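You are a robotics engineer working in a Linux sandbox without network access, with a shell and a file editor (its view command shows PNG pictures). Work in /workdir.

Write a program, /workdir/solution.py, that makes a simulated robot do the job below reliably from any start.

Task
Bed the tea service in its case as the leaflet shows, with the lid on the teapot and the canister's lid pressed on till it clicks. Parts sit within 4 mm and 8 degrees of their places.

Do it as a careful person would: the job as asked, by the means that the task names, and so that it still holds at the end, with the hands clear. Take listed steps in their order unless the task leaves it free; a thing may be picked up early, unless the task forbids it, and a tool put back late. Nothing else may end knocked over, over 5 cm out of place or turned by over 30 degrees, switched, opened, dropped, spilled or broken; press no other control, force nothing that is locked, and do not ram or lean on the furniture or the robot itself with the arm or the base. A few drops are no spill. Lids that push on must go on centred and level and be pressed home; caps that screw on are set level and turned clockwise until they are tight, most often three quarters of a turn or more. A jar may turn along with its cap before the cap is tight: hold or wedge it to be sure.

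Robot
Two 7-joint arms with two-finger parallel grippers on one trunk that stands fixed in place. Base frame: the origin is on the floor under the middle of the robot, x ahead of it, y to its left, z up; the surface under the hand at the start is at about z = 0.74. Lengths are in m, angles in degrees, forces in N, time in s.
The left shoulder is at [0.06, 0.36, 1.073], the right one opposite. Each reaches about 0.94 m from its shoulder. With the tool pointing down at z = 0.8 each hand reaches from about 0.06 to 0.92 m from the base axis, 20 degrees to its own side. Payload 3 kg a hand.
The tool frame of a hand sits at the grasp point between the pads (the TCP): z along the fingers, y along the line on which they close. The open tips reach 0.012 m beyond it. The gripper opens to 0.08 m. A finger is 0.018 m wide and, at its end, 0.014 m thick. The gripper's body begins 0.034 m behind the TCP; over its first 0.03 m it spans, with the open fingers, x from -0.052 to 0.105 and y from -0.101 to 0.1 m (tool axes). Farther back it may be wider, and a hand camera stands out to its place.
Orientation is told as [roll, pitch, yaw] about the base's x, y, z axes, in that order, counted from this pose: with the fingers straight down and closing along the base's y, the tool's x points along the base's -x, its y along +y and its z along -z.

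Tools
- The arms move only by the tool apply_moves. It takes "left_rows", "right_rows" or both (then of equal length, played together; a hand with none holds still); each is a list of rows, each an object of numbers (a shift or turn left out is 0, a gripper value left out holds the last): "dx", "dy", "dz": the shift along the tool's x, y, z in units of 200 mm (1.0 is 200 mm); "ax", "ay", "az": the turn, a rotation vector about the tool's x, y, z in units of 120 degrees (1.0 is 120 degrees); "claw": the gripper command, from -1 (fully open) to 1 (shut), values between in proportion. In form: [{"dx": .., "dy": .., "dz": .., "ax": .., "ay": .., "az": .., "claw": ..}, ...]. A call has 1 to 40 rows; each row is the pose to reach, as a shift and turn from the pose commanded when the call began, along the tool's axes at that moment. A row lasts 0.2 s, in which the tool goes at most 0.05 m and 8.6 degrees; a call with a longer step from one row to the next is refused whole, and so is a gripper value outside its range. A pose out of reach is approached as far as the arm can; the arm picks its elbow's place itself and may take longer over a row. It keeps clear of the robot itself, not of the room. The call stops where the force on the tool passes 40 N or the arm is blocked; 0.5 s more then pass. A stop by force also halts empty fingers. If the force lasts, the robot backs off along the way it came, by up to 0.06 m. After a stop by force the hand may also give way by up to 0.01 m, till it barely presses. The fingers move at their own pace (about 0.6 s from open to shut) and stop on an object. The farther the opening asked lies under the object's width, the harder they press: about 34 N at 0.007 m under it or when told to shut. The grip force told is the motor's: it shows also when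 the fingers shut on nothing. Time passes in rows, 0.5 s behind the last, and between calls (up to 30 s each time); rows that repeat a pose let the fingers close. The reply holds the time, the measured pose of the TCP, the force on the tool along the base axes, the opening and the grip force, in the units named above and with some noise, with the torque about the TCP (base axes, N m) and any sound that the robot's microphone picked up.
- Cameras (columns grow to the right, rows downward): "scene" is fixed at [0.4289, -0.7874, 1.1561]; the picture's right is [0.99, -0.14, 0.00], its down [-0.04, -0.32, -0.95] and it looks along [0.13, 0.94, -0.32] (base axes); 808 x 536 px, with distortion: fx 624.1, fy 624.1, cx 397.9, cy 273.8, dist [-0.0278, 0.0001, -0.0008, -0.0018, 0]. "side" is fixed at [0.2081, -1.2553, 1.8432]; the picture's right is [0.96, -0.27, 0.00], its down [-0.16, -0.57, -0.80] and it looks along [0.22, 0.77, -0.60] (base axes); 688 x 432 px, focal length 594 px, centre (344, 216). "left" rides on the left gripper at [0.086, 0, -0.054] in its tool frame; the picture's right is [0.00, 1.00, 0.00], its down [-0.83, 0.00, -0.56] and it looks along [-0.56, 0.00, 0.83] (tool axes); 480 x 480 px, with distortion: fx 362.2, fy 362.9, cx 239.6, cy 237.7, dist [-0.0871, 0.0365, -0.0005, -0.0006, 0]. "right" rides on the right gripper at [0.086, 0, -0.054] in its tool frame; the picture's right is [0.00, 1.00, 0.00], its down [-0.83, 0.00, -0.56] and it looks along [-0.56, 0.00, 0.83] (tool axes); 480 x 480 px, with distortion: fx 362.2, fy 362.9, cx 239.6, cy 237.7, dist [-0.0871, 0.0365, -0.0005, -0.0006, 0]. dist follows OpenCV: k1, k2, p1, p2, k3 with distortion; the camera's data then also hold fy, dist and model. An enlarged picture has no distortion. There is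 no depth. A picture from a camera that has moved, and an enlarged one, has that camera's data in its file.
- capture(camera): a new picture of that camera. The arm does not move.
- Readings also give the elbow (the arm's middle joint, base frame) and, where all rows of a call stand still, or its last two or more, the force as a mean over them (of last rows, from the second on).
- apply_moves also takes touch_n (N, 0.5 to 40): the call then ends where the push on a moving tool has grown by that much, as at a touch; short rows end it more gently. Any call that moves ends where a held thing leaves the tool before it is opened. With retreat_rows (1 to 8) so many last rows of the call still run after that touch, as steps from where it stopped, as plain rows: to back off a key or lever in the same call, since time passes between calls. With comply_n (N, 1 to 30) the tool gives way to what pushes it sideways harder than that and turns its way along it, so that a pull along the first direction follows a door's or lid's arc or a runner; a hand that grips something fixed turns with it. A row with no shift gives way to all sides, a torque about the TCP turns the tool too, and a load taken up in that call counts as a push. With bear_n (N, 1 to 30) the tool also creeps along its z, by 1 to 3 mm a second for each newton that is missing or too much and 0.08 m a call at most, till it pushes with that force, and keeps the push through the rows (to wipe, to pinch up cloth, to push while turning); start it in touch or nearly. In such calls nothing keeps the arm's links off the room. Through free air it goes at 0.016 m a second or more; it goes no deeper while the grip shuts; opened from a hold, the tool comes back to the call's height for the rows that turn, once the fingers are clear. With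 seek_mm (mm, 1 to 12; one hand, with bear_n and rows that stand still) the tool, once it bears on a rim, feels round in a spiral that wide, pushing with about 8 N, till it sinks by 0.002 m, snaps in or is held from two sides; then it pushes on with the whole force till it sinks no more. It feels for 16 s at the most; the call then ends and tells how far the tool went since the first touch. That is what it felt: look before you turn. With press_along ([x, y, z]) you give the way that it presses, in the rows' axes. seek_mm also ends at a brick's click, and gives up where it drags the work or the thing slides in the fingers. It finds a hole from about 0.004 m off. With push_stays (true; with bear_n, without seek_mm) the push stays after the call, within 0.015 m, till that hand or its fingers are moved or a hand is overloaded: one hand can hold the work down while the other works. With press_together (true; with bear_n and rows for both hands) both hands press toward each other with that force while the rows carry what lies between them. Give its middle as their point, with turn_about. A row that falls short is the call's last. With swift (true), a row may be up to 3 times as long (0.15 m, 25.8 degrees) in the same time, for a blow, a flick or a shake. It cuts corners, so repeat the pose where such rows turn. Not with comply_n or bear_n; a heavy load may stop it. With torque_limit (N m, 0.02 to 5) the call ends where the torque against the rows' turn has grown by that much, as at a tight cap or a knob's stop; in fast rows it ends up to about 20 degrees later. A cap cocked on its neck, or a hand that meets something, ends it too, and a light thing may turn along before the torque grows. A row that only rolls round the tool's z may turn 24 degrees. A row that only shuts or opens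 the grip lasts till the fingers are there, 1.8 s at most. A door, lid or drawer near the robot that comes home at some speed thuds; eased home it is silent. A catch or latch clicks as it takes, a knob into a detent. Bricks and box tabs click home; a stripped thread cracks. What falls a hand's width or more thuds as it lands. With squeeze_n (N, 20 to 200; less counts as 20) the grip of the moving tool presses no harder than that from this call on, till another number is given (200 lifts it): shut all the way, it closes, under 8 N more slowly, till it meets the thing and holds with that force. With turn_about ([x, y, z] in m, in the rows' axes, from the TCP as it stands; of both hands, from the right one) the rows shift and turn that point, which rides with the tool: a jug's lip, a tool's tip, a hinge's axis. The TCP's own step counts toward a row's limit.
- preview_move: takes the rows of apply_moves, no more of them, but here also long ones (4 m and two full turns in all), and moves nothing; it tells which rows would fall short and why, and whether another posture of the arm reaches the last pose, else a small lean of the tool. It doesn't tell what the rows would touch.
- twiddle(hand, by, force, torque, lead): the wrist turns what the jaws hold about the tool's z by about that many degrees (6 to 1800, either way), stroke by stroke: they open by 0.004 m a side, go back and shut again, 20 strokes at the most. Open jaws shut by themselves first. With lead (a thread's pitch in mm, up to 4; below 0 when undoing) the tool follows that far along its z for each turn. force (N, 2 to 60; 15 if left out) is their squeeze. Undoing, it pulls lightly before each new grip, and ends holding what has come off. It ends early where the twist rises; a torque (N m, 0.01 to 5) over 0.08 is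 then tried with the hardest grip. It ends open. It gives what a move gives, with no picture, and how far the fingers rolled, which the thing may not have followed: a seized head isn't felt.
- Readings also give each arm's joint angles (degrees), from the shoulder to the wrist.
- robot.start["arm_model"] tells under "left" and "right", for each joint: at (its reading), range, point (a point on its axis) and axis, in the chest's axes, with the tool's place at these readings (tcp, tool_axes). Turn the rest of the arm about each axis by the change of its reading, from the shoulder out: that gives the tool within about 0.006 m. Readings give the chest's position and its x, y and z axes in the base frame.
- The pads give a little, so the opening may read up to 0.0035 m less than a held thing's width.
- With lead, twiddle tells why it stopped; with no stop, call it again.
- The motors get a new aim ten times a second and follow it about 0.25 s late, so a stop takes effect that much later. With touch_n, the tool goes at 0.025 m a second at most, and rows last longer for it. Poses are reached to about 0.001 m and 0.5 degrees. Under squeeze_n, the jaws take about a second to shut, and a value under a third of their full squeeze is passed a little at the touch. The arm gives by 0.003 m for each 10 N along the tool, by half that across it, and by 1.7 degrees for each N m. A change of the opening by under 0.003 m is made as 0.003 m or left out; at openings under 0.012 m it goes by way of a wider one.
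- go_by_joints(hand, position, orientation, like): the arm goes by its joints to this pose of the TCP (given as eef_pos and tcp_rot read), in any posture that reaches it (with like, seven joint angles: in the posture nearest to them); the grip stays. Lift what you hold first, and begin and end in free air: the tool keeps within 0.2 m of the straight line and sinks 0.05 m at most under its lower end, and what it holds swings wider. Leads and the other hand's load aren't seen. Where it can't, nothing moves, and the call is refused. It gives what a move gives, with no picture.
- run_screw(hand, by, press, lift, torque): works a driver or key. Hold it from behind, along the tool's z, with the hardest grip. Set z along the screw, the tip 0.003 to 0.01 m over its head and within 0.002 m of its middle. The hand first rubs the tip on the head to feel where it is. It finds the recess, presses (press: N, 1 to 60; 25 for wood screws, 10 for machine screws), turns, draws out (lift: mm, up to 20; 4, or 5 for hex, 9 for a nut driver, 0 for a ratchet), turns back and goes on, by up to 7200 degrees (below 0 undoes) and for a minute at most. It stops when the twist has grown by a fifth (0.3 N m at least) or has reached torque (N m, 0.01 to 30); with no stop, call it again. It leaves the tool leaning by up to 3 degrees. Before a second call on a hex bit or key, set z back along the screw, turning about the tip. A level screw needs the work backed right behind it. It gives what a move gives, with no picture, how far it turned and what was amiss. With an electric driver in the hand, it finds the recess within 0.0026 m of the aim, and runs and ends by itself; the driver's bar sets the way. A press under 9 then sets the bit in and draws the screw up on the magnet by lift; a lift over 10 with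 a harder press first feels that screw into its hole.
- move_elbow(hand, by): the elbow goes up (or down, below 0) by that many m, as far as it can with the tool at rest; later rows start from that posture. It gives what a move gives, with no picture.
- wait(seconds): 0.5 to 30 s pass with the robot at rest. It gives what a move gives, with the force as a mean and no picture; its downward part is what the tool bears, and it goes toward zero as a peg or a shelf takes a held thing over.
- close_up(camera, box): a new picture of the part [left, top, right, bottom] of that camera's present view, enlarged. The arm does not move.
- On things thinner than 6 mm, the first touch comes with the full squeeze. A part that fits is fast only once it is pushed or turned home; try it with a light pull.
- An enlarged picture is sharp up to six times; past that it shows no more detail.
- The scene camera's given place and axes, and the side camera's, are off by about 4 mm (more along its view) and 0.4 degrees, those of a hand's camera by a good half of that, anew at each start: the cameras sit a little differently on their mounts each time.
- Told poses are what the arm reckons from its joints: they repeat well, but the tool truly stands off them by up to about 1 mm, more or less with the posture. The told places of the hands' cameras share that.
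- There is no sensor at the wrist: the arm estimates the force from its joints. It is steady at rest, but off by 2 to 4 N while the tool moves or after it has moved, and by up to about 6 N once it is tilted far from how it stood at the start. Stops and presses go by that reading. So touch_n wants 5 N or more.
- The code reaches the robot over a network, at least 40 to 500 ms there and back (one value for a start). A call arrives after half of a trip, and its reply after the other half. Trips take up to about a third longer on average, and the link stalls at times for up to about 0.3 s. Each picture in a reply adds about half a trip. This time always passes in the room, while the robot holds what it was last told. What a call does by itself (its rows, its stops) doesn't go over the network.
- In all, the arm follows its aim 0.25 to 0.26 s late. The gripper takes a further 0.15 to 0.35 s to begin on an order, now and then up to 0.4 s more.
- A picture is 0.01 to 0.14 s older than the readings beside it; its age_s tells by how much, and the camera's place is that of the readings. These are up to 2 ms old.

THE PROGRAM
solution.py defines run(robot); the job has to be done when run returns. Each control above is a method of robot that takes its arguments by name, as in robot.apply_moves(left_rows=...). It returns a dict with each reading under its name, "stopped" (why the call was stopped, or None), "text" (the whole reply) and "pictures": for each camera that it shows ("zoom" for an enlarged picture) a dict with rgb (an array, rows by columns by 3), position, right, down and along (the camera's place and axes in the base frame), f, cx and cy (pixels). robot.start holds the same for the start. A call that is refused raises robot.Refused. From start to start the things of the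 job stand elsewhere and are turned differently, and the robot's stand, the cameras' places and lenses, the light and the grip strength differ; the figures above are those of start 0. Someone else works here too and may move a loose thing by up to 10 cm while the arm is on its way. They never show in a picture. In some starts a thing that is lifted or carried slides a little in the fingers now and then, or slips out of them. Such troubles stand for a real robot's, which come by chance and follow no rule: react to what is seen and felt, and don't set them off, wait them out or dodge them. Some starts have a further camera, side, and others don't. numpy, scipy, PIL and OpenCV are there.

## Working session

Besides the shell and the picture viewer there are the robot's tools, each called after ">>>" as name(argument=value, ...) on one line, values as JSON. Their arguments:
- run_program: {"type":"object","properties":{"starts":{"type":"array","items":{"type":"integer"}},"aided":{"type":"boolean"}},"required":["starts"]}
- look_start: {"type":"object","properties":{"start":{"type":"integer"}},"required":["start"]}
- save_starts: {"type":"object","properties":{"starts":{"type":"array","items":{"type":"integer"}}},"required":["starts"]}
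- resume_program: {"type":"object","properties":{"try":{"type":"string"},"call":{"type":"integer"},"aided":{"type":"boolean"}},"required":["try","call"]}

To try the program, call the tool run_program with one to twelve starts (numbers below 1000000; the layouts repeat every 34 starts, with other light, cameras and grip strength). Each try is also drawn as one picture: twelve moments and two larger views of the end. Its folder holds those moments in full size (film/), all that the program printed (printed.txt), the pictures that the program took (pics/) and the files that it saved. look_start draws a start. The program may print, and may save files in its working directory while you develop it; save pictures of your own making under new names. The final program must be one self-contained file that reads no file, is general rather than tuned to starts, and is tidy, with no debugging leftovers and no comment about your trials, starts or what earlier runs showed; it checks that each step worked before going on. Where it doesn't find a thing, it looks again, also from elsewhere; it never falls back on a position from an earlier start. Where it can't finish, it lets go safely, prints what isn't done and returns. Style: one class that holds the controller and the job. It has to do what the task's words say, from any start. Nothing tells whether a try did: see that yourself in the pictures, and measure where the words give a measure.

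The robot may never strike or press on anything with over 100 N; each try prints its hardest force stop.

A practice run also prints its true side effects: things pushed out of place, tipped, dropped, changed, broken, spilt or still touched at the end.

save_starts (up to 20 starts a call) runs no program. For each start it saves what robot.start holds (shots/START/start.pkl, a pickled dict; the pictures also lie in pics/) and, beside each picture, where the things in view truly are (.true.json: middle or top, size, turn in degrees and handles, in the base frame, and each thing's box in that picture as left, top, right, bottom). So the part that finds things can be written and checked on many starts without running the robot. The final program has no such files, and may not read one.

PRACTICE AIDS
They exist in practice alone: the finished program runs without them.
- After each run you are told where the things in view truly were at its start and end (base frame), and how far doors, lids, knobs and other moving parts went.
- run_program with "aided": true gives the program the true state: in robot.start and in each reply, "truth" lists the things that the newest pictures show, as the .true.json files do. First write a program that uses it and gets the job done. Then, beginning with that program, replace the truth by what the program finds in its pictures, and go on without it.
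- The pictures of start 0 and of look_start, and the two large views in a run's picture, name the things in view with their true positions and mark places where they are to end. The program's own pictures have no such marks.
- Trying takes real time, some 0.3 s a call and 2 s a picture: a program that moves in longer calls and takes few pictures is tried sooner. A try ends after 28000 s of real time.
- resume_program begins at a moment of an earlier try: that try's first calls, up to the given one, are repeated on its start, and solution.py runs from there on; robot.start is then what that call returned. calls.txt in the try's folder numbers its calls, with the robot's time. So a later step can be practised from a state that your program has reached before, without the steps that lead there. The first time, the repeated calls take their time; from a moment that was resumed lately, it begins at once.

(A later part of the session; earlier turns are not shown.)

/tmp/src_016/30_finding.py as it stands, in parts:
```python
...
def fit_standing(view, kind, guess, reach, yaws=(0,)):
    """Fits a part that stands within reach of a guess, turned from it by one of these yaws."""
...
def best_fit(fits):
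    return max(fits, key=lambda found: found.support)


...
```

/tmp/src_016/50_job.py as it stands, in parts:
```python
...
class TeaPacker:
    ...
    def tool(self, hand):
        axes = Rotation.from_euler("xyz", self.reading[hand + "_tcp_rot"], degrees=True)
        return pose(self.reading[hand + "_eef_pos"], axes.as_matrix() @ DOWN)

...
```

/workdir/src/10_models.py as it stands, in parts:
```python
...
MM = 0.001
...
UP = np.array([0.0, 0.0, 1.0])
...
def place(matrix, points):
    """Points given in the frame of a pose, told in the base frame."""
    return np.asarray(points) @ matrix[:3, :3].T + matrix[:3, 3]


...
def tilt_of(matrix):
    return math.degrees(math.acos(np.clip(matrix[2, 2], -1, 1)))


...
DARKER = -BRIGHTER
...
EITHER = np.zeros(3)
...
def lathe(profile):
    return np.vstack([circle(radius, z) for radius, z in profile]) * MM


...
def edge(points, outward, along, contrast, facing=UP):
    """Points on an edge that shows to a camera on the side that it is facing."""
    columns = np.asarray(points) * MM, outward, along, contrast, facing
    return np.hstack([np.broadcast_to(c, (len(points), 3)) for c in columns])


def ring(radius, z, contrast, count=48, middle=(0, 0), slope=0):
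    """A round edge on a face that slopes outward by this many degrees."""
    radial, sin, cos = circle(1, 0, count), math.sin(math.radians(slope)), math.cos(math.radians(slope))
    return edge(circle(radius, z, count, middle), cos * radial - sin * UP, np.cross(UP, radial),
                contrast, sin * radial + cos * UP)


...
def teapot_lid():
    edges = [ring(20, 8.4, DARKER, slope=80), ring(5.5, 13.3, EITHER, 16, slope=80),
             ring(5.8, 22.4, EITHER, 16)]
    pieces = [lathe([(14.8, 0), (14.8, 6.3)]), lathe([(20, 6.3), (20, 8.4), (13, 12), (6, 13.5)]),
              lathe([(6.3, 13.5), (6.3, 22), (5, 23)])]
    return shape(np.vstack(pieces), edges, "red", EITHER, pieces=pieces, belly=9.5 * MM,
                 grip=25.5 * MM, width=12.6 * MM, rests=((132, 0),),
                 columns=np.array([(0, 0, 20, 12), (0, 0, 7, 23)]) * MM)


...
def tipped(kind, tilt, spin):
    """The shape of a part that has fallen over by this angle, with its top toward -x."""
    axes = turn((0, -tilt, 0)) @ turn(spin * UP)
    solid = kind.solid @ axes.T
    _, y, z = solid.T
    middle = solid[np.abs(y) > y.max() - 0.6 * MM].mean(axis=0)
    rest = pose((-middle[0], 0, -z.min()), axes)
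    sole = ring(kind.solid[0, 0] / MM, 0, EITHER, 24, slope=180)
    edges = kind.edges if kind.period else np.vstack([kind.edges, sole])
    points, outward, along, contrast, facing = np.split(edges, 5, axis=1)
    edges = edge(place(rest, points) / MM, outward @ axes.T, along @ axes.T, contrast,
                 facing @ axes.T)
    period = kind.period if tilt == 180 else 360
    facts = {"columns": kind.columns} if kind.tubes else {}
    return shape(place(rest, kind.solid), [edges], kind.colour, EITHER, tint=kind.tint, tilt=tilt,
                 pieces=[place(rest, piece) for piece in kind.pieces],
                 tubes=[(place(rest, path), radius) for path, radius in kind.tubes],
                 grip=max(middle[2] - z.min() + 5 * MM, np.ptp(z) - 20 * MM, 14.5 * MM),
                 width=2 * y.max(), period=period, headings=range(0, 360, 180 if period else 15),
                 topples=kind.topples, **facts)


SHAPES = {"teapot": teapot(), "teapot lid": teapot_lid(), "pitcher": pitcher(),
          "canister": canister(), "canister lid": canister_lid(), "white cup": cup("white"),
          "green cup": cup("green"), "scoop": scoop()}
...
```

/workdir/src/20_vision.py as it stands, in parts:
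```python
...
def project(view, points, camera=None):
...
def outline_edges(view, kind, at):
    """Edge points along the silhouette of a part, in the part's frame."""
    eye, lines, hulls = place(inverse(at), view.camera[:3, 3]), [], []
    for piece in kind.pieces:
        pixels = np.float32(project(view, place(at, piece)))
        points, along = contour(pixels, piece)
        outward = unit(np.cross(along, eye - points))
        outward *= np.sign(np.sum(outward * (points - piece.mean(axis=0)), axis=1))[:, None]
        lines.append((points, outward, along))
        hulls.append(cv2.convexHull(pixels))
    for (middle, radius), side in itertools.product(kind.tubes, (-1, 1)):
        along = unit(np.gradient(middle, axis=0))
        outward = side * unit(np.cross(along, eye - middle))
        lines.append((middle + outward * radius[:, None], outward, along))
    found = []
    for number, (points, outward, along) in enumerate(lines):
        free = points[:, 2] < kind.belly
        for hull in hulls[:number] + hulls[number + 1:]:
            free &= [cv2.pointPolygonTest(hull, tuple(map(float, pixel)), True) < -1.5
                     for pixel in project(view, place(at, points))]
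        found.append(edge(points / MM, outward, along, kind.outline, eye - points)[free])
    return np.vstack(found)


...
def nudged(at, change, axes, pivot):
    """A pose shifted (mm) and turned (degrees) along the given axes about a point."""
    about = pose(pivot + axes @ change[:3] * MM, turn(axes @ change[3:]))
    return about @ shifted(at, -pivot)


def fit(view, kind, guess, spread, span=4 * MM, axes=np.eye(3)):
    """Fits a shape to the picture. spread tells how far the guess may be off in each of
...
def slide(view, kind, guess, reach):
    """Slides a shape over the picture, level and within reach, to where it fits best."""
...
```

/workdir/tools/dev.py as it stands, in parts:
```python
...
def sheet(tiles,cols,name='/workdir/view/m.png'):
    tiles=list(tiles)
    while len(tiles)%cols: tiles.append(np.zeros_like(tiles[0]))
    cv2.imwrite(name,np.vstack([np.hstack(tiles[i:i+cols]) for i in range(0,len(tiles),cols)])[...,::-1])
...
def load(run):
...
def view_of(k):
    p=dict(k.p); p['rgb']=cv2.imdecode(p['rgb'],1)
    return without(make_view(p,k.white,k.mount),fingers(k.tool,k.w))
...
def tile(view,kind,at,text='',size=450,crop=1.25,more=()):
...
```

View /workdir/view/m.png

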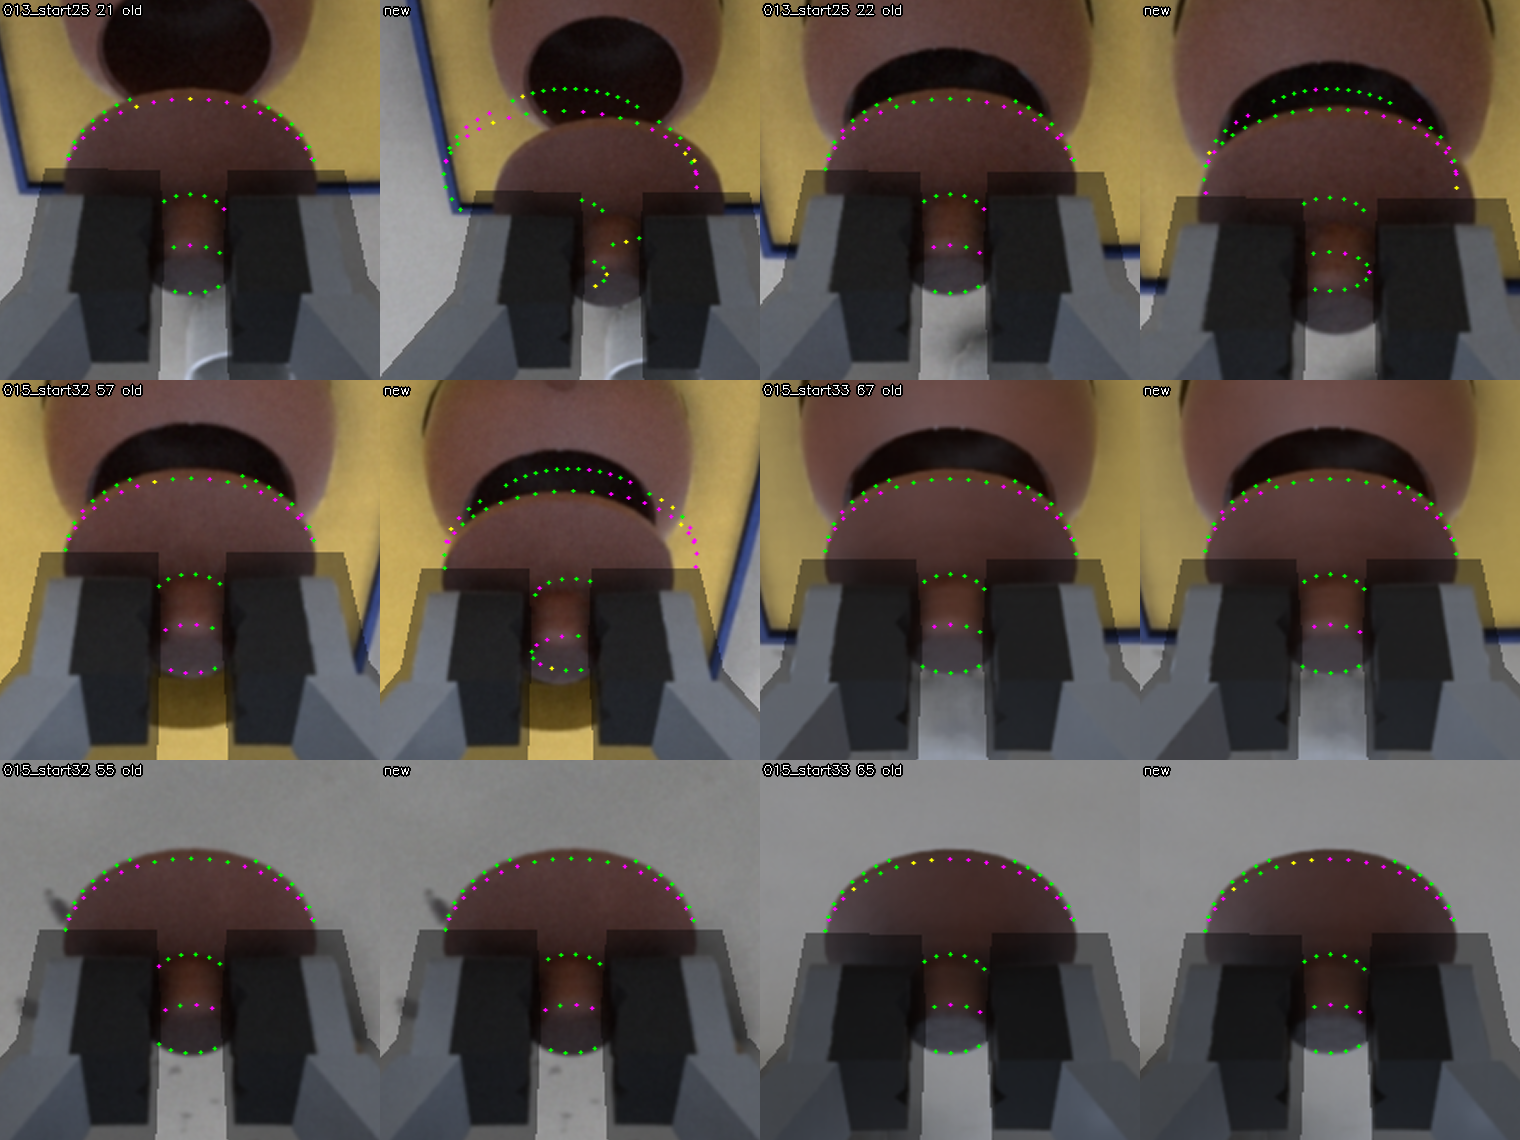

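```bash
cd /workdir; python - <<'E'
p='src/20_vision.py'; s=open(p).read()
old=s[s.index("        for hull in hulls[:number] + hulls[number + 1:]:"):s.index("        found.append(edge(points / MM, outward, along, kind.outline, eye - points)[free])")]
new='''        for other, hull in enumerate(hulls):
            if other != number:
                depths = [cv2.pointPolygonTest(hull, tuple(map(float, pixel)), True)
                          for pixel in project(view, place(at, points))]
                free &= np.array(depths) < (-1.5 if other < number else 1.5)
'''
s=s.replace(old,new); open(p,'w').write(s)
p='src/10_models.py'; s=open(p).read()
s=s.replace("pieces = [lathe([(14.8, 0), (14.8, 6.3)]), lathe([(20, 6.3), (20, 8.4), (13, 12), (6, 13.5)]),","pieces = [lathe([(20, 6.3), (20, 8.4), (13, 12), (6, 13.5)]), lathe([(14.8, 0), (14.8, 6.3)]),")
s=s.replace("ring(kind.solid[0, 0] / MM, 0, EITHER, 24, slope=180)","ring(kind.solid[kind.solid[:, 2].argmin(), 0] / MM, 0, EITHER, 24, slope=180)")
open(p,'w').write(s)
E
nproc; cd tools; cat > t_held.py <<'E'
from dev import *
from multiprocessing import Pool
TN = {'teapot': 'clay teapot', 'teapot lid': 'clay teapot lid', 'pitcher': 'celadon pitcher', 'canister': 'sealed tea canister', 'canister lid': 'tea canister lid', 'scoop': 'bamboo scoop', 'white cup': 'tasting cup', 'green cup': 'tasting cup'}
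ONLY=sys.argv[2:] 
def job(d):
    cv2.setNumThreads(0); L,K=load(d); out=[]
    for n,l in K.items():
        F=[f for f in l.fits if f.spread=='held' and '@' not in f.name]
        if not F or (ONLY and F[-1].name not in ONLY): continue
        f=F[-1]; kind=SHAPES[f.name]; t=[t for t in l.truth if t['name']==TN[f.name]]
        if not t: continue
        t=min(t,key=lambda t:np.linalg.norm(l.tool[:3,3]-t['centre']))
        if np.linalg.norm(l.tool[:3,3]-t['centre'])>.04: continue
        view=view_of(l); tool=l.tool; guess=f.guess; axes=tool[:3,:3]; yaw=2 if kind.period else .01
        E=lambda p:(place(p,t['size'][2]/2*UP)-t['centre'])*1000
        C=[]
        for st in(guess,slide(view,kind,guess,3.5*MM)[1]):
            g=fit(view,kind,st,(2,2,1.2,.5,1,yaw),1.5*MM,axes); C.append((None,None,g.support,g.quality,E(g.pose),tilt_of(g.pose),np.linalg.norm((g.pose-guess)[:3,3])*1000))
        if max(C,key=lambda c:c[2])[3]<=.85:
          for swung,sunk in itertools.product((0,-10,10),(-3,0,3,6,10)):
            st=nudged(guess,np.array([0,0,sunk,0,swung,0]),axes,place(tool,4*MM*UP))
            g=fit(view,kind,slide(view,kind,st,7*MM)[1],(2,2,2,1,5 if swung else 1,yaw),1.5*MM,axes)
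            C.append((swung,sunk,g.support,g.quality,E(g.pose),tilt_of(g.pose),np.linalg.norm((g.pose-guess)[:3,3])*1000))
        out.append(dict(d=d[14:],n=n,name=f.name,C=C,guess=E(guess),old=E(f.pose),oq=f.q,tt=t['tilt']))
    return out
if __name__=='__main__':
    D=sorted(d for r in ('011','012','013','015','016') for d in glob.glob(f'/workdir/runs/{r}_*') if glob.glob(d+'/log.pkl'))
    with Pool() as p: R=sum(p.map(job,D,1),[])
    pickle.dump(R,open(sys.argv[1],'wb')); print(len(R))
E
export OMP_NUM_THREADS=1 OPENBLAS_NUM_THREADS=1; time python t_held.py /tmp/held.pkl
```

```text
2
1417
real	2m2.495s
user	3m48.401s
sys	0m1.079s
```

```bash
cd /workdir/tools; cat > t_held2.py <<'E'
import pickle,sys,numpy as np,collections
R=pickle.load(open(sys.argv[1],'rb'))
def choose(r,score,margin,sw):
    C=r['C']; b=max(C[:2],key=score); tb=margin*score(b)
    for c in C[2:]:
        s=score(c)*(sw if c[0] else 1)
        if s>tb: b,tb=c,s
    return b
def err(e): return max(np.hypot(e[0],e[1]),abs(e[2])/2)
rules={'sup':lambda c:c[2],'q':lambda c:c[3],'sup*q':lambda c:c[2]*c[3],'sup*q2':lambda c:c[2]*c[3]**2}
print('slid',[(r['d'],r['n'],r['name'],np.round(r['guess']).tolist(),r['tt']) for r in R if err(r['guess'])>2.5])
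for name,sc in rules.items():
  for margin,sw in((1.15,.85),(1.3,.8),(1.5,.75)):
    bad=collections.Counter()
    for r in R:
        b=choose(r,sc,margin,sw); e=b[4] if b[3]>.5 else r['guess']
        if err(e)>2.2: bad[r['name']]+=1
    print(name,margin,dict(bad))
for n in sorted({r['name'] for r in R}):
    q=np.array([max(r['C'][:2],key=lambda c:c[2])[3] for r in R if r['name']==n]); print(n,len(q),np.percentile(q,[0,5,25,50,75]).round(2))
E
python t_held2.py /tmp/held.pkl
```

```text
slid [('011_start17', 15, 'teapot', [-2.0, -2.0, -1.0], 0), ('011_start21', 37, 'canister lid', [-1.0, -3.0, -0.0], 0), ('011_start28', 79, 'scoop', [1.0, -1.0, 6.0], 0), ('011_start29', 59, 'green cup', [-3.0, -0.0, -1.0], 0), ('011_start5', 13, 'teapot', [-0.0, -3.0, -1.0], 0), ('012_start10', 13, 'teapot', [-0.0, -3.0, -1.0], 0), ('012_start10', 14, 'teapot', [2.0, -2.0, -0.0], 0), ('012_start12', 18, 'teapot', [-0.0, -3.0, 0.0], 0), ('012_start13', 14, 'teapot', [-3.0, -2.0, -1.0], 0), ('012_start13', 21, 'teapot lid', [-3.0, -7.0, 7.0], 21), ('012_start13', 22, 'teapot lid', [-3.0, 6.0, 3.0], 41), ('012_start13', 23, 'teapot lid', [-2.0, 5.0, 3.0], 41), ('012_start13', 24, 'teapot lid', [-3.0, 4.0, 3.0], 41), ('012_start13', 25, 'teapot lid', [-3.0, 5.0, 3.0], 41), ('012_start13', 26, 'teapot lid', [-3.0, 5.0, 4.0], 41), ('012_start13', 27, 'teapot lid', [-3.0, 5.0, 4.0], 41), ('012_start13', 28, 'teapot lid', [-2.0, 5.0, 3.0], 41), ('012_start13', 29, 'teapot lid', [-6.0, 2.0, 3.0], 41), ('012_start15', 15, 'teapot', [-0.0, -3.0, -1.0], 1), ('012_start18', 66, 'white cup', [2.0, -2.0, -1.0], 1), ('012_start20', 14, 'teapot', [1.0, -3.0, 0.0], 0), ('012_start28', 19, 'teapot', [2.0, -2.0, -0.0], 0), ('012_start9', 13, 'teapot', [2.0, -2.0, -1.0], 0), ('013_start23', 14, 'teapot',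 [-2.0, 1.0, 0.0], 0), ('013_start25', 14, 'teapot', [2.0, -2.0, -1.0], 0), ('013_start30', 14, 'teapot', [1.0, -3.0, -0.0], 0), ('013_start30', 29, 'pitcher', [-1.0, 2.0, -1.0], 1), ('013_start44', 13, 'teapot', [-1.0, -2.0, 0.0], 0), ('013_start44', 15, 'teapot', [3.0, -0.0, 1.0], 1), ('013_start47', 14, 'teapot', [-2.0, -2.0, 0.0], 0), ('013_start47', 34, 'canister', [-0.0, 3.0, -1.0], 0), ('013_start48', 14, 'teapot', [2.0, 2.0, -1.0], 0), ('013_start48', 24, 'teapot lid', [1.0, 4.0, -5.0], 1), ('016_start33', 23, 'teapot', [-0.0, -3.0, 0.0], 0)]
sup 1.15 {'teapot lid': 11, 'teapot': 20, 'white cup': 3, 'green cup': 4, 'pitcher': 2}
sup 1.3 {'teapot': 19, 'teapot lid': 11, 'white cup': 3, 'green cup': 2, 'pitcher': 2}
sup 1.5 {'teapot': 19, 'teapot lid': 10, 'white cup': 3, 'green cup': 3, 'pitcher': 2}
q 1.15 {'teapot': 21, 'teapot lid': 12, 'white cup': 3, 'green cup': 3, 'pitcher': 1}
q 1.3 {'teapot': 20, 'teapot lid': 11, 'white cup': 3, 'green cup': 2, 'pitcher': 1}
q 1.5 {'scoop': 1, 'teapot': 20, 'teapot lid': 11, 'white cup': 3, 'green cup': 2, 'pitcher': 1}
sup*q 1.15 {'teapot lid': 11, 'teapot': 21, 'green cup': 14, 'white cup': 3, 'pitcher': 2, 'canister lid': 1}
sup*q 1.3 {'teapot': 21, 'teapot lid': 10, 'white cup': 3, 'green cup': 3, 'pitcher': 1}
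sup*q 1.5 {'teapot': 20, 'teapot lid': 10, 'white cup': 3, 'green cup': 2, 'pitcher': 1}
sup*q2 1.15 {'teapot lid': 14, 'green cup': 17, 'teapot': 21, 'white cup': 3, 'pitcher': 2, 'canister lid': 1}
sup*q2 1.3 {'teapot lid': 11, 'teapot': 21, 'green cup': 9, 'white cup': 3, 'pitcher': 1, 'canister lid': 1}
sup*q2 1.5 {'teapot': 21, 'teapot lid': 10, 'white cup': 3, 'green cup': 3, 'pitcher': 1}
canister 145 [0.83 0.88 0.94 0.96 0.97]
canister lid 152 [0.68 0.8  0.89 0.92 0.94]
green cup 266 [0.55 0.7  0.77 0.82 0.88]
pitcher 144 [0.51 0.7  0.79 0.82 0.87]
scoop 149 [0.5  0.73 0.8  0.83 0.87]
teapot 136 [0.39 0.54 0.64 0.68 0.73]
teapot lid 147 [0.41 0.49 0.6  0.65 0.68]
white cup 278 [0.44 0.67 0.78 0.87 0.92]
```

```bash
cd /workdir/tools; cat >> t_held2.py <<'E'
if len(sys.argv)>2:
  for r in R:
    b=choose(r,rules['sup'],1.3,.8); e=b[4] if b[3]>.5 else r['guess']
    if err(e)>(3.3 if r['name']=='teapot' else 2.2):
        b0=max(r['C'][:2],key=lambda c:c[2]); bb=min(r['C'],key=lambda c:err(c[4]))
        f=lambda c:f"({c[0]},{c[1]}) s{c[2]:.0f} q{c[3]:.2f} e{np.round(c[4]).astype(int).tolist()} t{c[5]:.0f}"
        print(r['d'],r['n'],r['name'],'tt',r['tt'],'guess',np.round(r['guess']).astype(int).tolist(),'| chosen',f(b),'| base',f(b0),'| truest',f(bb))
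E
python t_held2.py /tmp/held.pkl x | tail -n +22; grep -n "teapot lid" ../runs/012_start13/log.txt | cut -c1-200 | head -40
```

```text
011_start2 24 teapot lid tt 0 guess [1, -2, 0] | chosen (None,None) s39 q0.68 e[0, -2, 0] t0 | base (None,None) s39 q0.68 e[0, -2, 0] t0 | truest (0,3) s31 q0.54 e[0, 0, -3] t0
011_start21 46 white cup tt 0 guess [0, -2, 0] | chosen (None,None) s51 q0.75 e[0, -2, 1] t0 | base (None,None) s51 q0.75 e[0, -2, 1] t0 | truest (-10,0) s20 q0.30 e[-1, 0, 0] t9
011_start21 54 green cup tt 0 guess [0, -2, 0] | chosen (None,None) s61 q0.85 e[1, -2, 0] t0 | base (None,None) s61 q0.85 e[1, -2, 0] t0 | truest (None,None) s58 q0.82 e[1, -2, 1] t0
011_start29 53 green cup tt 2 guess [-2, 2, -1] | chosen (None,None) s50 q0.72 e[-2, 1, 0] t0 | base (None,None) s50 q0.72 e[-2, 1, 0] t0 | truest (-10,0) s32 q0.48 e[-2, 1, 0] t10
011_start4 24 pitcher tt 0 guess [-1, 0, 0] | chosen (None,None) s36 q0.79 e[0, 2, 0] t0 | base (None,None) s36 q0.79 e[0, 2, 0] t0 | truest (-10,0) s21 q0.54 e[-1, 1, 0] t10
012_start13 21 teapot lid tt 21 guess [-3, -7, 7] | chosen (0,10) s22 q0.34 e[0, 5, -3] t0 | base (None,None) s11 q0.52 e[-3, -7, 7] t0 | truest (10,10) s19 q0.32 e[0, 2, -3] t10
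012_start13 22 teapot lid tt 41 guess [-3, 6, 3] | chosen (0,10) s29 q0.48 e[-5, 5, -4] t0 | base (None,None) s16 q0.42 e[-3, 6, 3] t0 | truest (10,10) s27 q0.49 e[0, 0, -4] t9
012_start13 23 teapot lid tt 41 guess [-2, 5, 3] | chosen (10,10) s29 q0.54 e[0, 0, -4] t9 | base (None,None) s15 q0.46 e[-2, 5, 3] t0 | truest (0,6) s19 q0.44 e[0, 2, -2] t0
012_start13 24 teapot lid tt 41 guess [-3, 4, 3] | chosen (10,10) s38 q0.72 e[0, -1, -5] t11 | base (None,None) s14 q0.41 e[-3, 5, 3] t0 | truest (-10,6) s24 q0.42 e[1, -1, -1] t11
012_start13 26 teapot lid tt 41 guess [-3, 5, 4] | chosen (0,10) s30 q0.50 e[-6, 2, -3] t0 | base (None,None) s20 q0.69 e[0, 9, 5] t0 | truest (0,6) s18 q0.42 e[0, 1, -1] t0
012_start13 27 teapot lid tt 41 guess [-3, 5, 4] | chosen (0,10) s27 q0.45 e[-4, 2, -3] t0 | base (None,None) s15 q0.52 e[1, 8, 4] t0 | truest (0,6) s18 q0.43 e[0, 0, -1] t0
012_start13 28 teapot lid tt 41 guess [-2, 5, 3] | chosen (0,6) s34 q0.77 e[-2, 7, -3] t0 | base (None,None) s14 q0.48 e[1, 8, 4] t0 | truest (10,10) s29 q0.62 e[-1, -2, -4] t8
012_start13 29 teapot lid tt 41 guess [-6, 2, 3] | chosen (0,10) s23 q0.40 e[-7, -3, -5] t0 | base (None,None) s15 q0.46 e[-8, 2, 3] t0 | truest (-10,3) s21 q0.44 e[-1, 2, -1] t10
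013_start48 23 teapot lid tt 1 guess [0, 0, 0] | chosen (0,6) s36 q0.64 e[1, 4, -5] t0 | base (None,None) s27 q0.50 e[-1, -2, 0] t0 | truest (None,None) s23 q0.42 e[0, 0, 0] t0
013_start48 24 teapot lid tt 1 guess [1, 4, -5] | chosen (None,None) s35 q0.59 e[1, 2, -5] t0 | base (None,None) s35 q0.59 e[1, 2, -5] t0 | truest (-10,-3) s36 q0.61 e[0, 0, 0] t13
015_start31 15 pitcher tt 0 guess [0, 1, 0] | chosen (None,None) s18 q0.51 e[3, 2, -1] t0 | base (None,None) s18 q0.51 e[3, 2, -1] t0 | truest (None,None) s16 q0.80 e[1, 1, 0] t0
015_start33 156 white cup tt 0 guess [0, -1, -4] | chosen (None,None) s34 q0.46 e[0, -7, -4] t0 | base (None,None) s34 q0.46 e[0, -7, -4] t0 | truest (-10,-3) s35 q0.52 e[0, -2, -1] t10
015_start33 157 white cup tt 0 guess [0, -1, -5] | chosen (0,-3) s55 q0.82 e[1, -2, -1] t0 | base (None,None) s33 q0.44 e[2, -7, -4] t0 | truest (None,None) s19 q0.26 e[2, -2, -4] t0
1:21 take_stock: False views4 case [590.0, 150.0, 740.0] y-90.0 t0.0 leaflet [886.0, 190.0, 740.0] y-102.0 t0.0 white cup:1.00 canister lid:0.96 teapot:0.96 white cup:0.90 scoop:0.83 teapot lid:0.78 g
2:31 take_stock: True views5 case [590.0, 150.0, 740.0] y-90.0 t0.0 leaflet [886.0, 190.0, 740.0] y-102.0 t0.0 white cup:1.00 canister:1.00 scoop:0.98 canister lid:0.96 teapot:0.96 white cup:0.90 teap
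16:104 plan: == step 1 teapot lid at [774.9, 250.8, 740.0] y-0.0 t0.0 -> left cost 0.7 polar [0.72, -8.68, 0.77, 8.68, 0.0, 0.0] spot False
17:106 follow_part: #18 True teapot lid q0.79 sh1.00 d[-0.5, 0.5, 0.0] t0.0 ERR[0.1, 0.0, 0.5] tt0
18:112 follow_part: #19 True teapot lid q0.75 sh0.84 d[0.3, -0.1, 0.0] t0.0 ERR[0.4, -0.1, 0.5] tt0
19:116 follow_held: #20 True teapot lid q0.73 t20.7 chg[-4.9, -2.8, -4.6] ERR[4.3, -8.7, 4.0] tt0 TRUEIN[0.0, 0.0, 14.0] w0.0114
20:120 follow_held: #21 True teapot lid q0.80 t19.8 chg[14.8, 0.1, -3.5] ERR[-2.9, 4.2, 4.2] tt21 TRUEIN[-0.0, 0.0, 14.0] w0.0114
23:123 follow_held: #22 True teapot lid q0.58 t0.1 chg[-0.2, 0.0, -0.1] ERR[-2.9, 5.9, 3.7] tt41 TRUEIN[0.0, 0.0, 15.0] w0.0114
27:128 follow_held: #23 True teapot lid q0.75 t0.0 chg[-0.5, -0.0, -0.3] ERR[-2.5, 5.1, 3.8] tt41 TRUEIN[0.0, -0.0, 14.0] w0.0114
31:133 follow_held: #24 True teapot lid q0.75 t0.1 chg[-0.1, -0.0, -0.0] ERR[-2.5, 4.2, 3.5] tt41 TRUEIN[1.0, -0.0, 14.0] w0.0114
35:139 follow_held: #25 True teapot lid q0.55 t0.3 chg[-0.2, -0.1, -0.1] ERR[-3.0, 4.8, 3.7] tt41 TRUEIN[0.0, 0.0, 14.0] w0.0114
39:144 follow_held: #26 True teapot lid q0.60 t0.3 chg[0.0, 0.1, 0.0] ERR[-2.7, 4.8, 4.1] tt41 TRUEIN[0.0, -0.0, 14.0] w0.0114
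43:150 follow_held: #27 True teapot lid q0.63 t0.2 chg[0.2, 0.1, 0.0] ERR[-2.6, 4.6, 3.7] tt41 TRUEIN[0.0, -0.0, 14.0] w0.0114
47:155 follow_held: #28 True teapot lid q0.70 t0.1 chg[-0.3, 0.0, -0.2] ERR[-2.4, 4.6, 3.3] tt41 TRUEIN[-0.0, -0.0, 13.0] w0.0114
52:Trying again: the teapot lid does not go in
53:163 follow_held: #29 True teapot lid q0.68 t0.2 chg[0.4, -0.1, 0.3] ERR[-5.8, 1.7, 2.2] tt41 TRUEIN[-1.0, 0.0, 13.0] w0.0114
55:172 plan: == step 1 teapot lid at [777.4, 251.9, 740.0] y-0.0 t0.0 -> left cost 0.7 polar [0.73, -8.57, 0.77, 8.57, 0.0, 0.0] spot False
56:174 follow_part: #30 True teapot lid q0.85 sh1.00 d[-3.0, 1.2, 0.0] t0.0 ERR[-0.4, -0.2, 0.5] tt0
57:174 #30 SETBACK teapot lid q0.85 sh1.00 d[-3.0, 1.2, 0.0] t0.0 ERR[-0.4, -0.2, 0.5] tt0 | None
58:Trying again: the teapot lid has shifted
59:174 plan: == step 1 teapot lid at [798.6, 243.8, 740.0] y-0.0 t0.0 -> left cost 0.7 polar [0.75, -8.94, 0.77, 8.94, 0.0, 0.0] spot False
60:176 follow_part: #31 True teapot lid q0.79 sh1.00 d[-1.1, 1.1, 0.0] t0.0 ERR[-0.5, -0.1, 0.5] tt0
61:182 follow_part: #32 True teapot lid q0.78 sh0.84 d[-0.6, -0.0, 0.0] t0.0 ERR[0.0, -0.3, 0.5] tt0
62:185 follow_held: #33 True teapot lid q0.62 t0.1 chg[-0.0, 0.2, -0.2] ERR[0.5, -0.2, -0.1] tt0 TRUEIN[-0.0, -0.0, 14.0] w0.0114
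63:188 follow_held: #34 True teapot lid q0.64 t0.4 chg[0.4, 0.1, 0.2] ERR[0.2, -0.1, 0.1] tt0 TRUEIN[-0.0, 0.0, 14.0] w0.0114
66:191 follow_held: #35 True teapot lid q0.66 t0.4 chg[-0.3, -0.0, -0.1] ERR[-0.1, -0.3, 0.1] tt0 TRUEIN[-0.0, 0.0, 14.0] w0.0114
70:197 follow_bedded: #36 True teapot lid q0.86 sh1.00 d[-0.1, 0.3, -0.3] t0.3 ERR[-0.4, -0.7, 0.7] tt0
```

```bash
cd /workdir/tools; cat > t_lid4.py <<'E'
from dev import *
k=SHAPES['teapot lid']; T=[]
for d,n in(('013_start48',22),('013_start48',23),('013_start25',21),('013_start25',20),('012_start13',20),('013_start30',24)):
    L,K=load('/workdir/runs/'+d); l=K[n]; f=[f for f in l.fits if f.spread=='held'][-1]; v=view_of(l)
    g=fit(v,k,f.guess,(2,2,1.2,.5,1,.01),1.5*MM,l.tool[:3,:3])
    v2=Record(**{**vars(v),'rgb':v.rgb}); im=tile(v2,k,g.pose,f'{d} {n} q{g.quality:.2f}',540,1.15)
    T.append(np.uint8(255*(im/255.)**.6))
sheet(T,3)
E
python t_lid4.py
```

```text
(no output)
```

View /workdir/view/m.png

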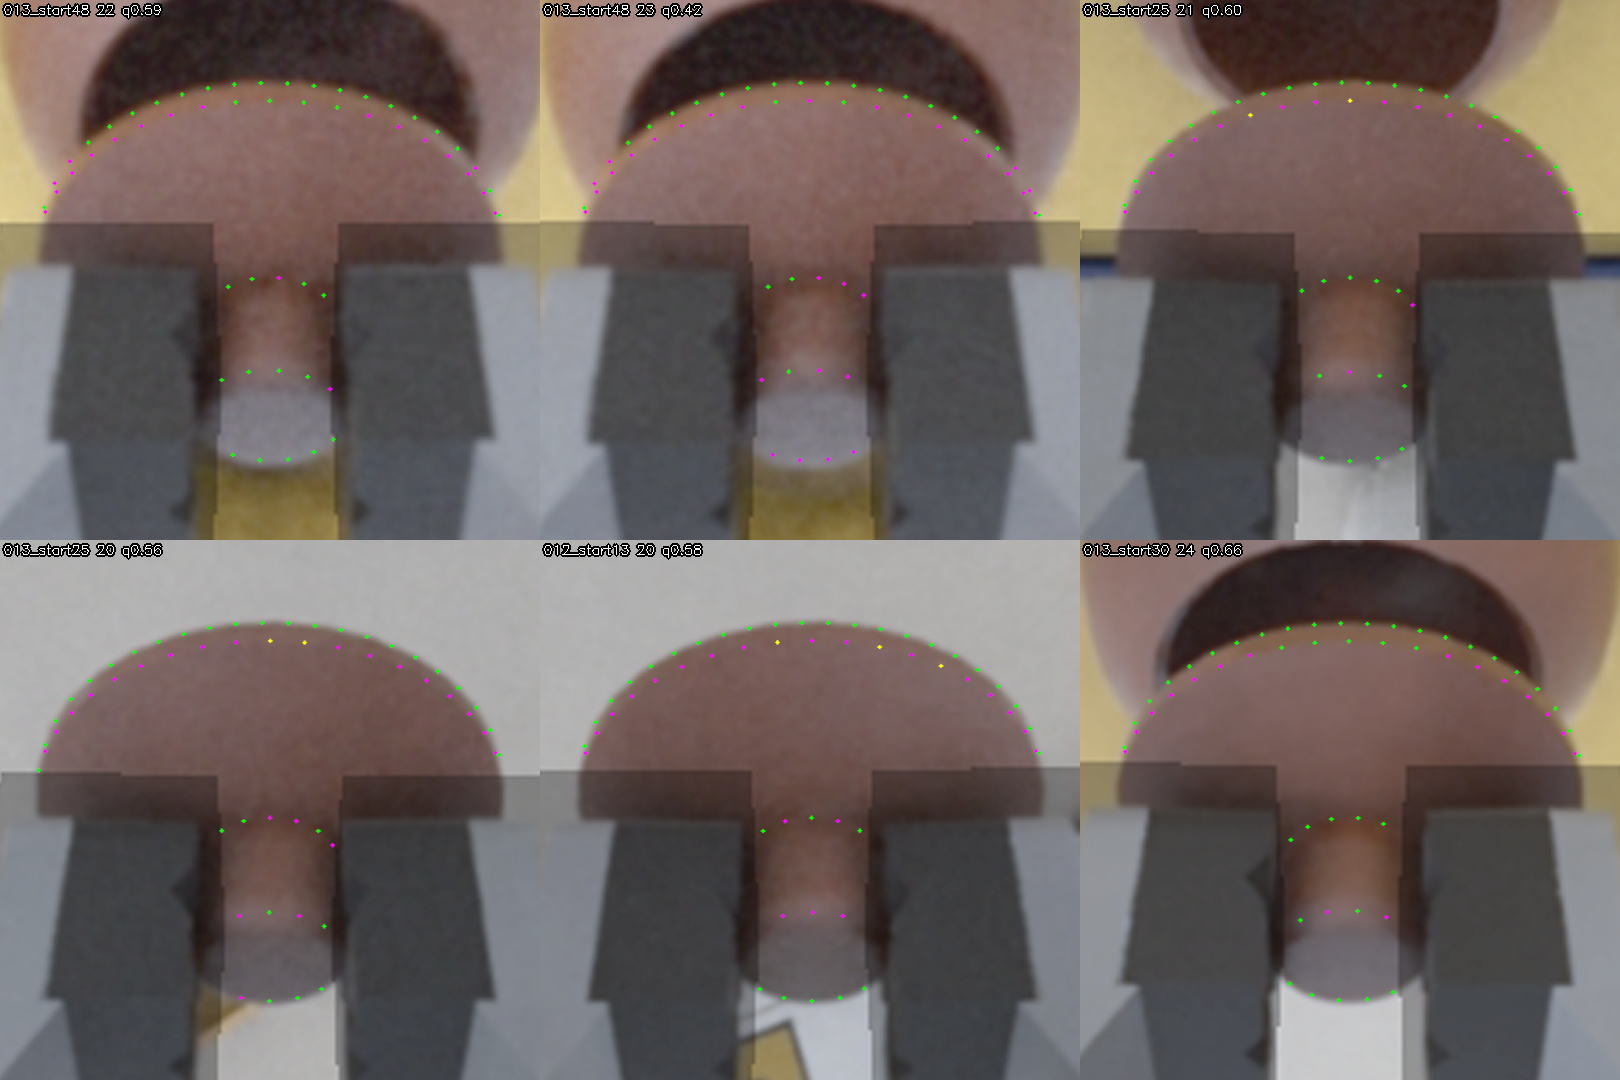

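```bash
cd /workdir/tools; cat > t_lid5.py <<'E'
from dev import *
import collections
from multiprocessing import Pool
base=SHAPES['teapot lid']
def var(*e): return Record(**{**vars(base),'edges':np.vstack(e)})
kb,kt=ring(5.5,13.3,EITHER,16,slope=80),ring(5.8,22.4,EITHER,16)
VAR={'now':base,'noring':var(kb,kt),'noring2':var(kb,ring(5.3,23,EITHER,16)),'r12':var(ring(20,8.4,DARKER,12,slope=80),kb,ring(5.3,23,EITHER,16)),'rE':var(ring(20,8.4,EITHER,24,slope=80),kb,ring(5.3,23,EITHER,16))}
def job(d):
    cv2.setNumThreads(0); L,K=load(d); out=[]
    for n,l in K.items():
        F=[f for f in l.fits if f.name=='teapot lid']; t=[t for t in l.truth if t['name']=='clay teapot lid']
        if not F or not t or t[0]['tilt']>3: continue
        f=F[-1]; v=view_of(l); c=np.array(t[0]['centre'])
        key='held' if f.spread=='held' else 'stand' if f.spread[0]==5 else 'bed'
        if key=='stand' and l.ctx!='follow_part' or np.linalg.norm(place(f.guess,11.5*MM*UP)-c)>.004: continue
        for name,k in VAR.items():
            if key=='held': g=fit(v,k,f.guess,(2,2,1.2,.5,1,.01),1.5*MM,l.tool[:3,:3])
            elif key=='stand': g=fit_standing(v,k,f.guess,10*MM)
            else: g=fit(v,k,f.guess,f.spread,3*MM)
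            out.append((key,name,g.quality,*(place(g.pose,11.5*MM*UP)-c)*1000,tilt_of(g.pose)))
    return out
if __name__=='__main__':
    D=sorted(d for r in ('011','012','013','015','016') for d in glob.glob(f'/workdir/runs/{r}_*') if glob.glob(d+'/log.pkl'))
    with Pool() as p: R=sum(p.map(job,D,1),[])
    for key in('stand','held','bed'):
        for name in VAR:
            r=np.array([x[2:] for x in R if x[:2]==(key,name)]); h=np.hypot(r[:,1],r[:,2])
            if len(r): print(key,name,len(r),'q',np.percentile(r[:,0],[0,5,50]).round(2),'xy',h.mean().round(2),h.max().round(2),'z',r[:,3].mean().round(2),np.abs(r[:,3]).max().round(2),'tilt',r[:,4].max().round(1))
E
export OMP_NUM_THREADS=1 OPENBLAS_NUM_THREADS=1; time python t_lid5.py
```

```text
stand now 94 q [0.66 0.7  0.77] xy 0.81 2.17 z 0.5 0.5 tilt 0.0
stand noring 94 q [0.69 0.74 0.84] xy 0.82 2.19 z 0.5 0.5 tilt 0.0
stand noring2 94 q [0.65 0.7  0.81] xy 0.83 2.26 z 0.5 0.5 tilt 0.0
stand r12 94 q [0.68 0.69 0.79] xy 0.82 2.26 z 0.5 0.5 tilt 0.0
stand rE 94 q [0.71 0.73 0.82] xy 0.82 2.25 z 0.5 0.5 tilt 0.0
held now 133 q [0.42 0.56 0.65] xy 0.76 1.97 z 0.06 0.91 tilt 0.4
held noring 133 q [0.6  0.77 0.88] xy 0.76 1.96 z 0.07 0.91 tilt 0.5
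held noring2 133 q [0.76 0.83 0.93] xy 0.76 2.02 z 0.03 0.82 tilt 0.4
held r12 133 q [0.67 0.76 0.85] xy 0.76 2.02 z 0.03 0.83 tilt 0.4
held rE 133 q [0.6  0.75 0.85] xy 0.77 2.08 z 0.03 0.84 tilt 0.4
bed now 38 q [0.7  0.76 0.82] xy 0.87 2.03 z 0.72 1.05 tilt 0.8
bed noring 38 q [0.67 0.71 0.78] xy 0.9 2.11 z 0.77 1.09 tilt 0.8
bed noring2 38 q [0.7  0.71 0.77] xy 0.9 2.09 z 0.81 1.13 tilt 0.9
bed r12 38 q [0.71 0.71 0.79] xy 0.89 2.06 z 0.79 1.12 tilt 0.9
bed rE 38 q [0.72 0.72 0.79] xy 0.89 2.04 z 0.77 1.12 tilt 0.9
real	0m16.223s
user	0m30.451s
sys	0m0.800s
```

```bash
cd /workdir; python - <<'E'
p='src/10_models.py'; s=open(p).read()
s=s.replace('''    edges = [ring(20, 8.4, DARKER, slope=80), ring(5.5, 13.3, EITHER, 16, slope=80),
             ring(5.8, 22.4, EITHER, 16)]
''','''    edges = [ring(5.5, 13.3, EITHER, 16, slope=80), ring(5.3, 23, EITHER, 16)]
''')
open(p,'w').write(s)
E
cd tools; cat > t_pot2.py <<'E'
from dev import *
R=[r for r in pickle.load(open('/tmp/held.pkl','rb')) if r['name']=='teapot']; R.sort(key=lambda r:max(r['C'][:2],key=lambda c:c[2])[3])
k=SHAPES['teapot']; T=[]
for r in R[:3]+R[30:100:24]:
    L,K=load('/workdir/runs/'+r['d']); l=K[r['n']]; f=[f for f in l.fits if f.spread=='held'][-1]; v=view_of(l)
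    g=best_fit(fit(v,k,st,(2,2,1.2,.5,1,2),1.5*MM,l.tool[:3,:3]) for st in (f.guess,slide(v,k,f.guess,3.5*MM)[1]))
    im=tile(v,k,g.pose,f"{r['d']} {r['n']} q{g.quality:.2f}",540,1.0)
    T.append(np.uint8(255*(im/255.)**.6))
sheet(T,3)
E
python t_pot2.py
```

```text
(no output)
```

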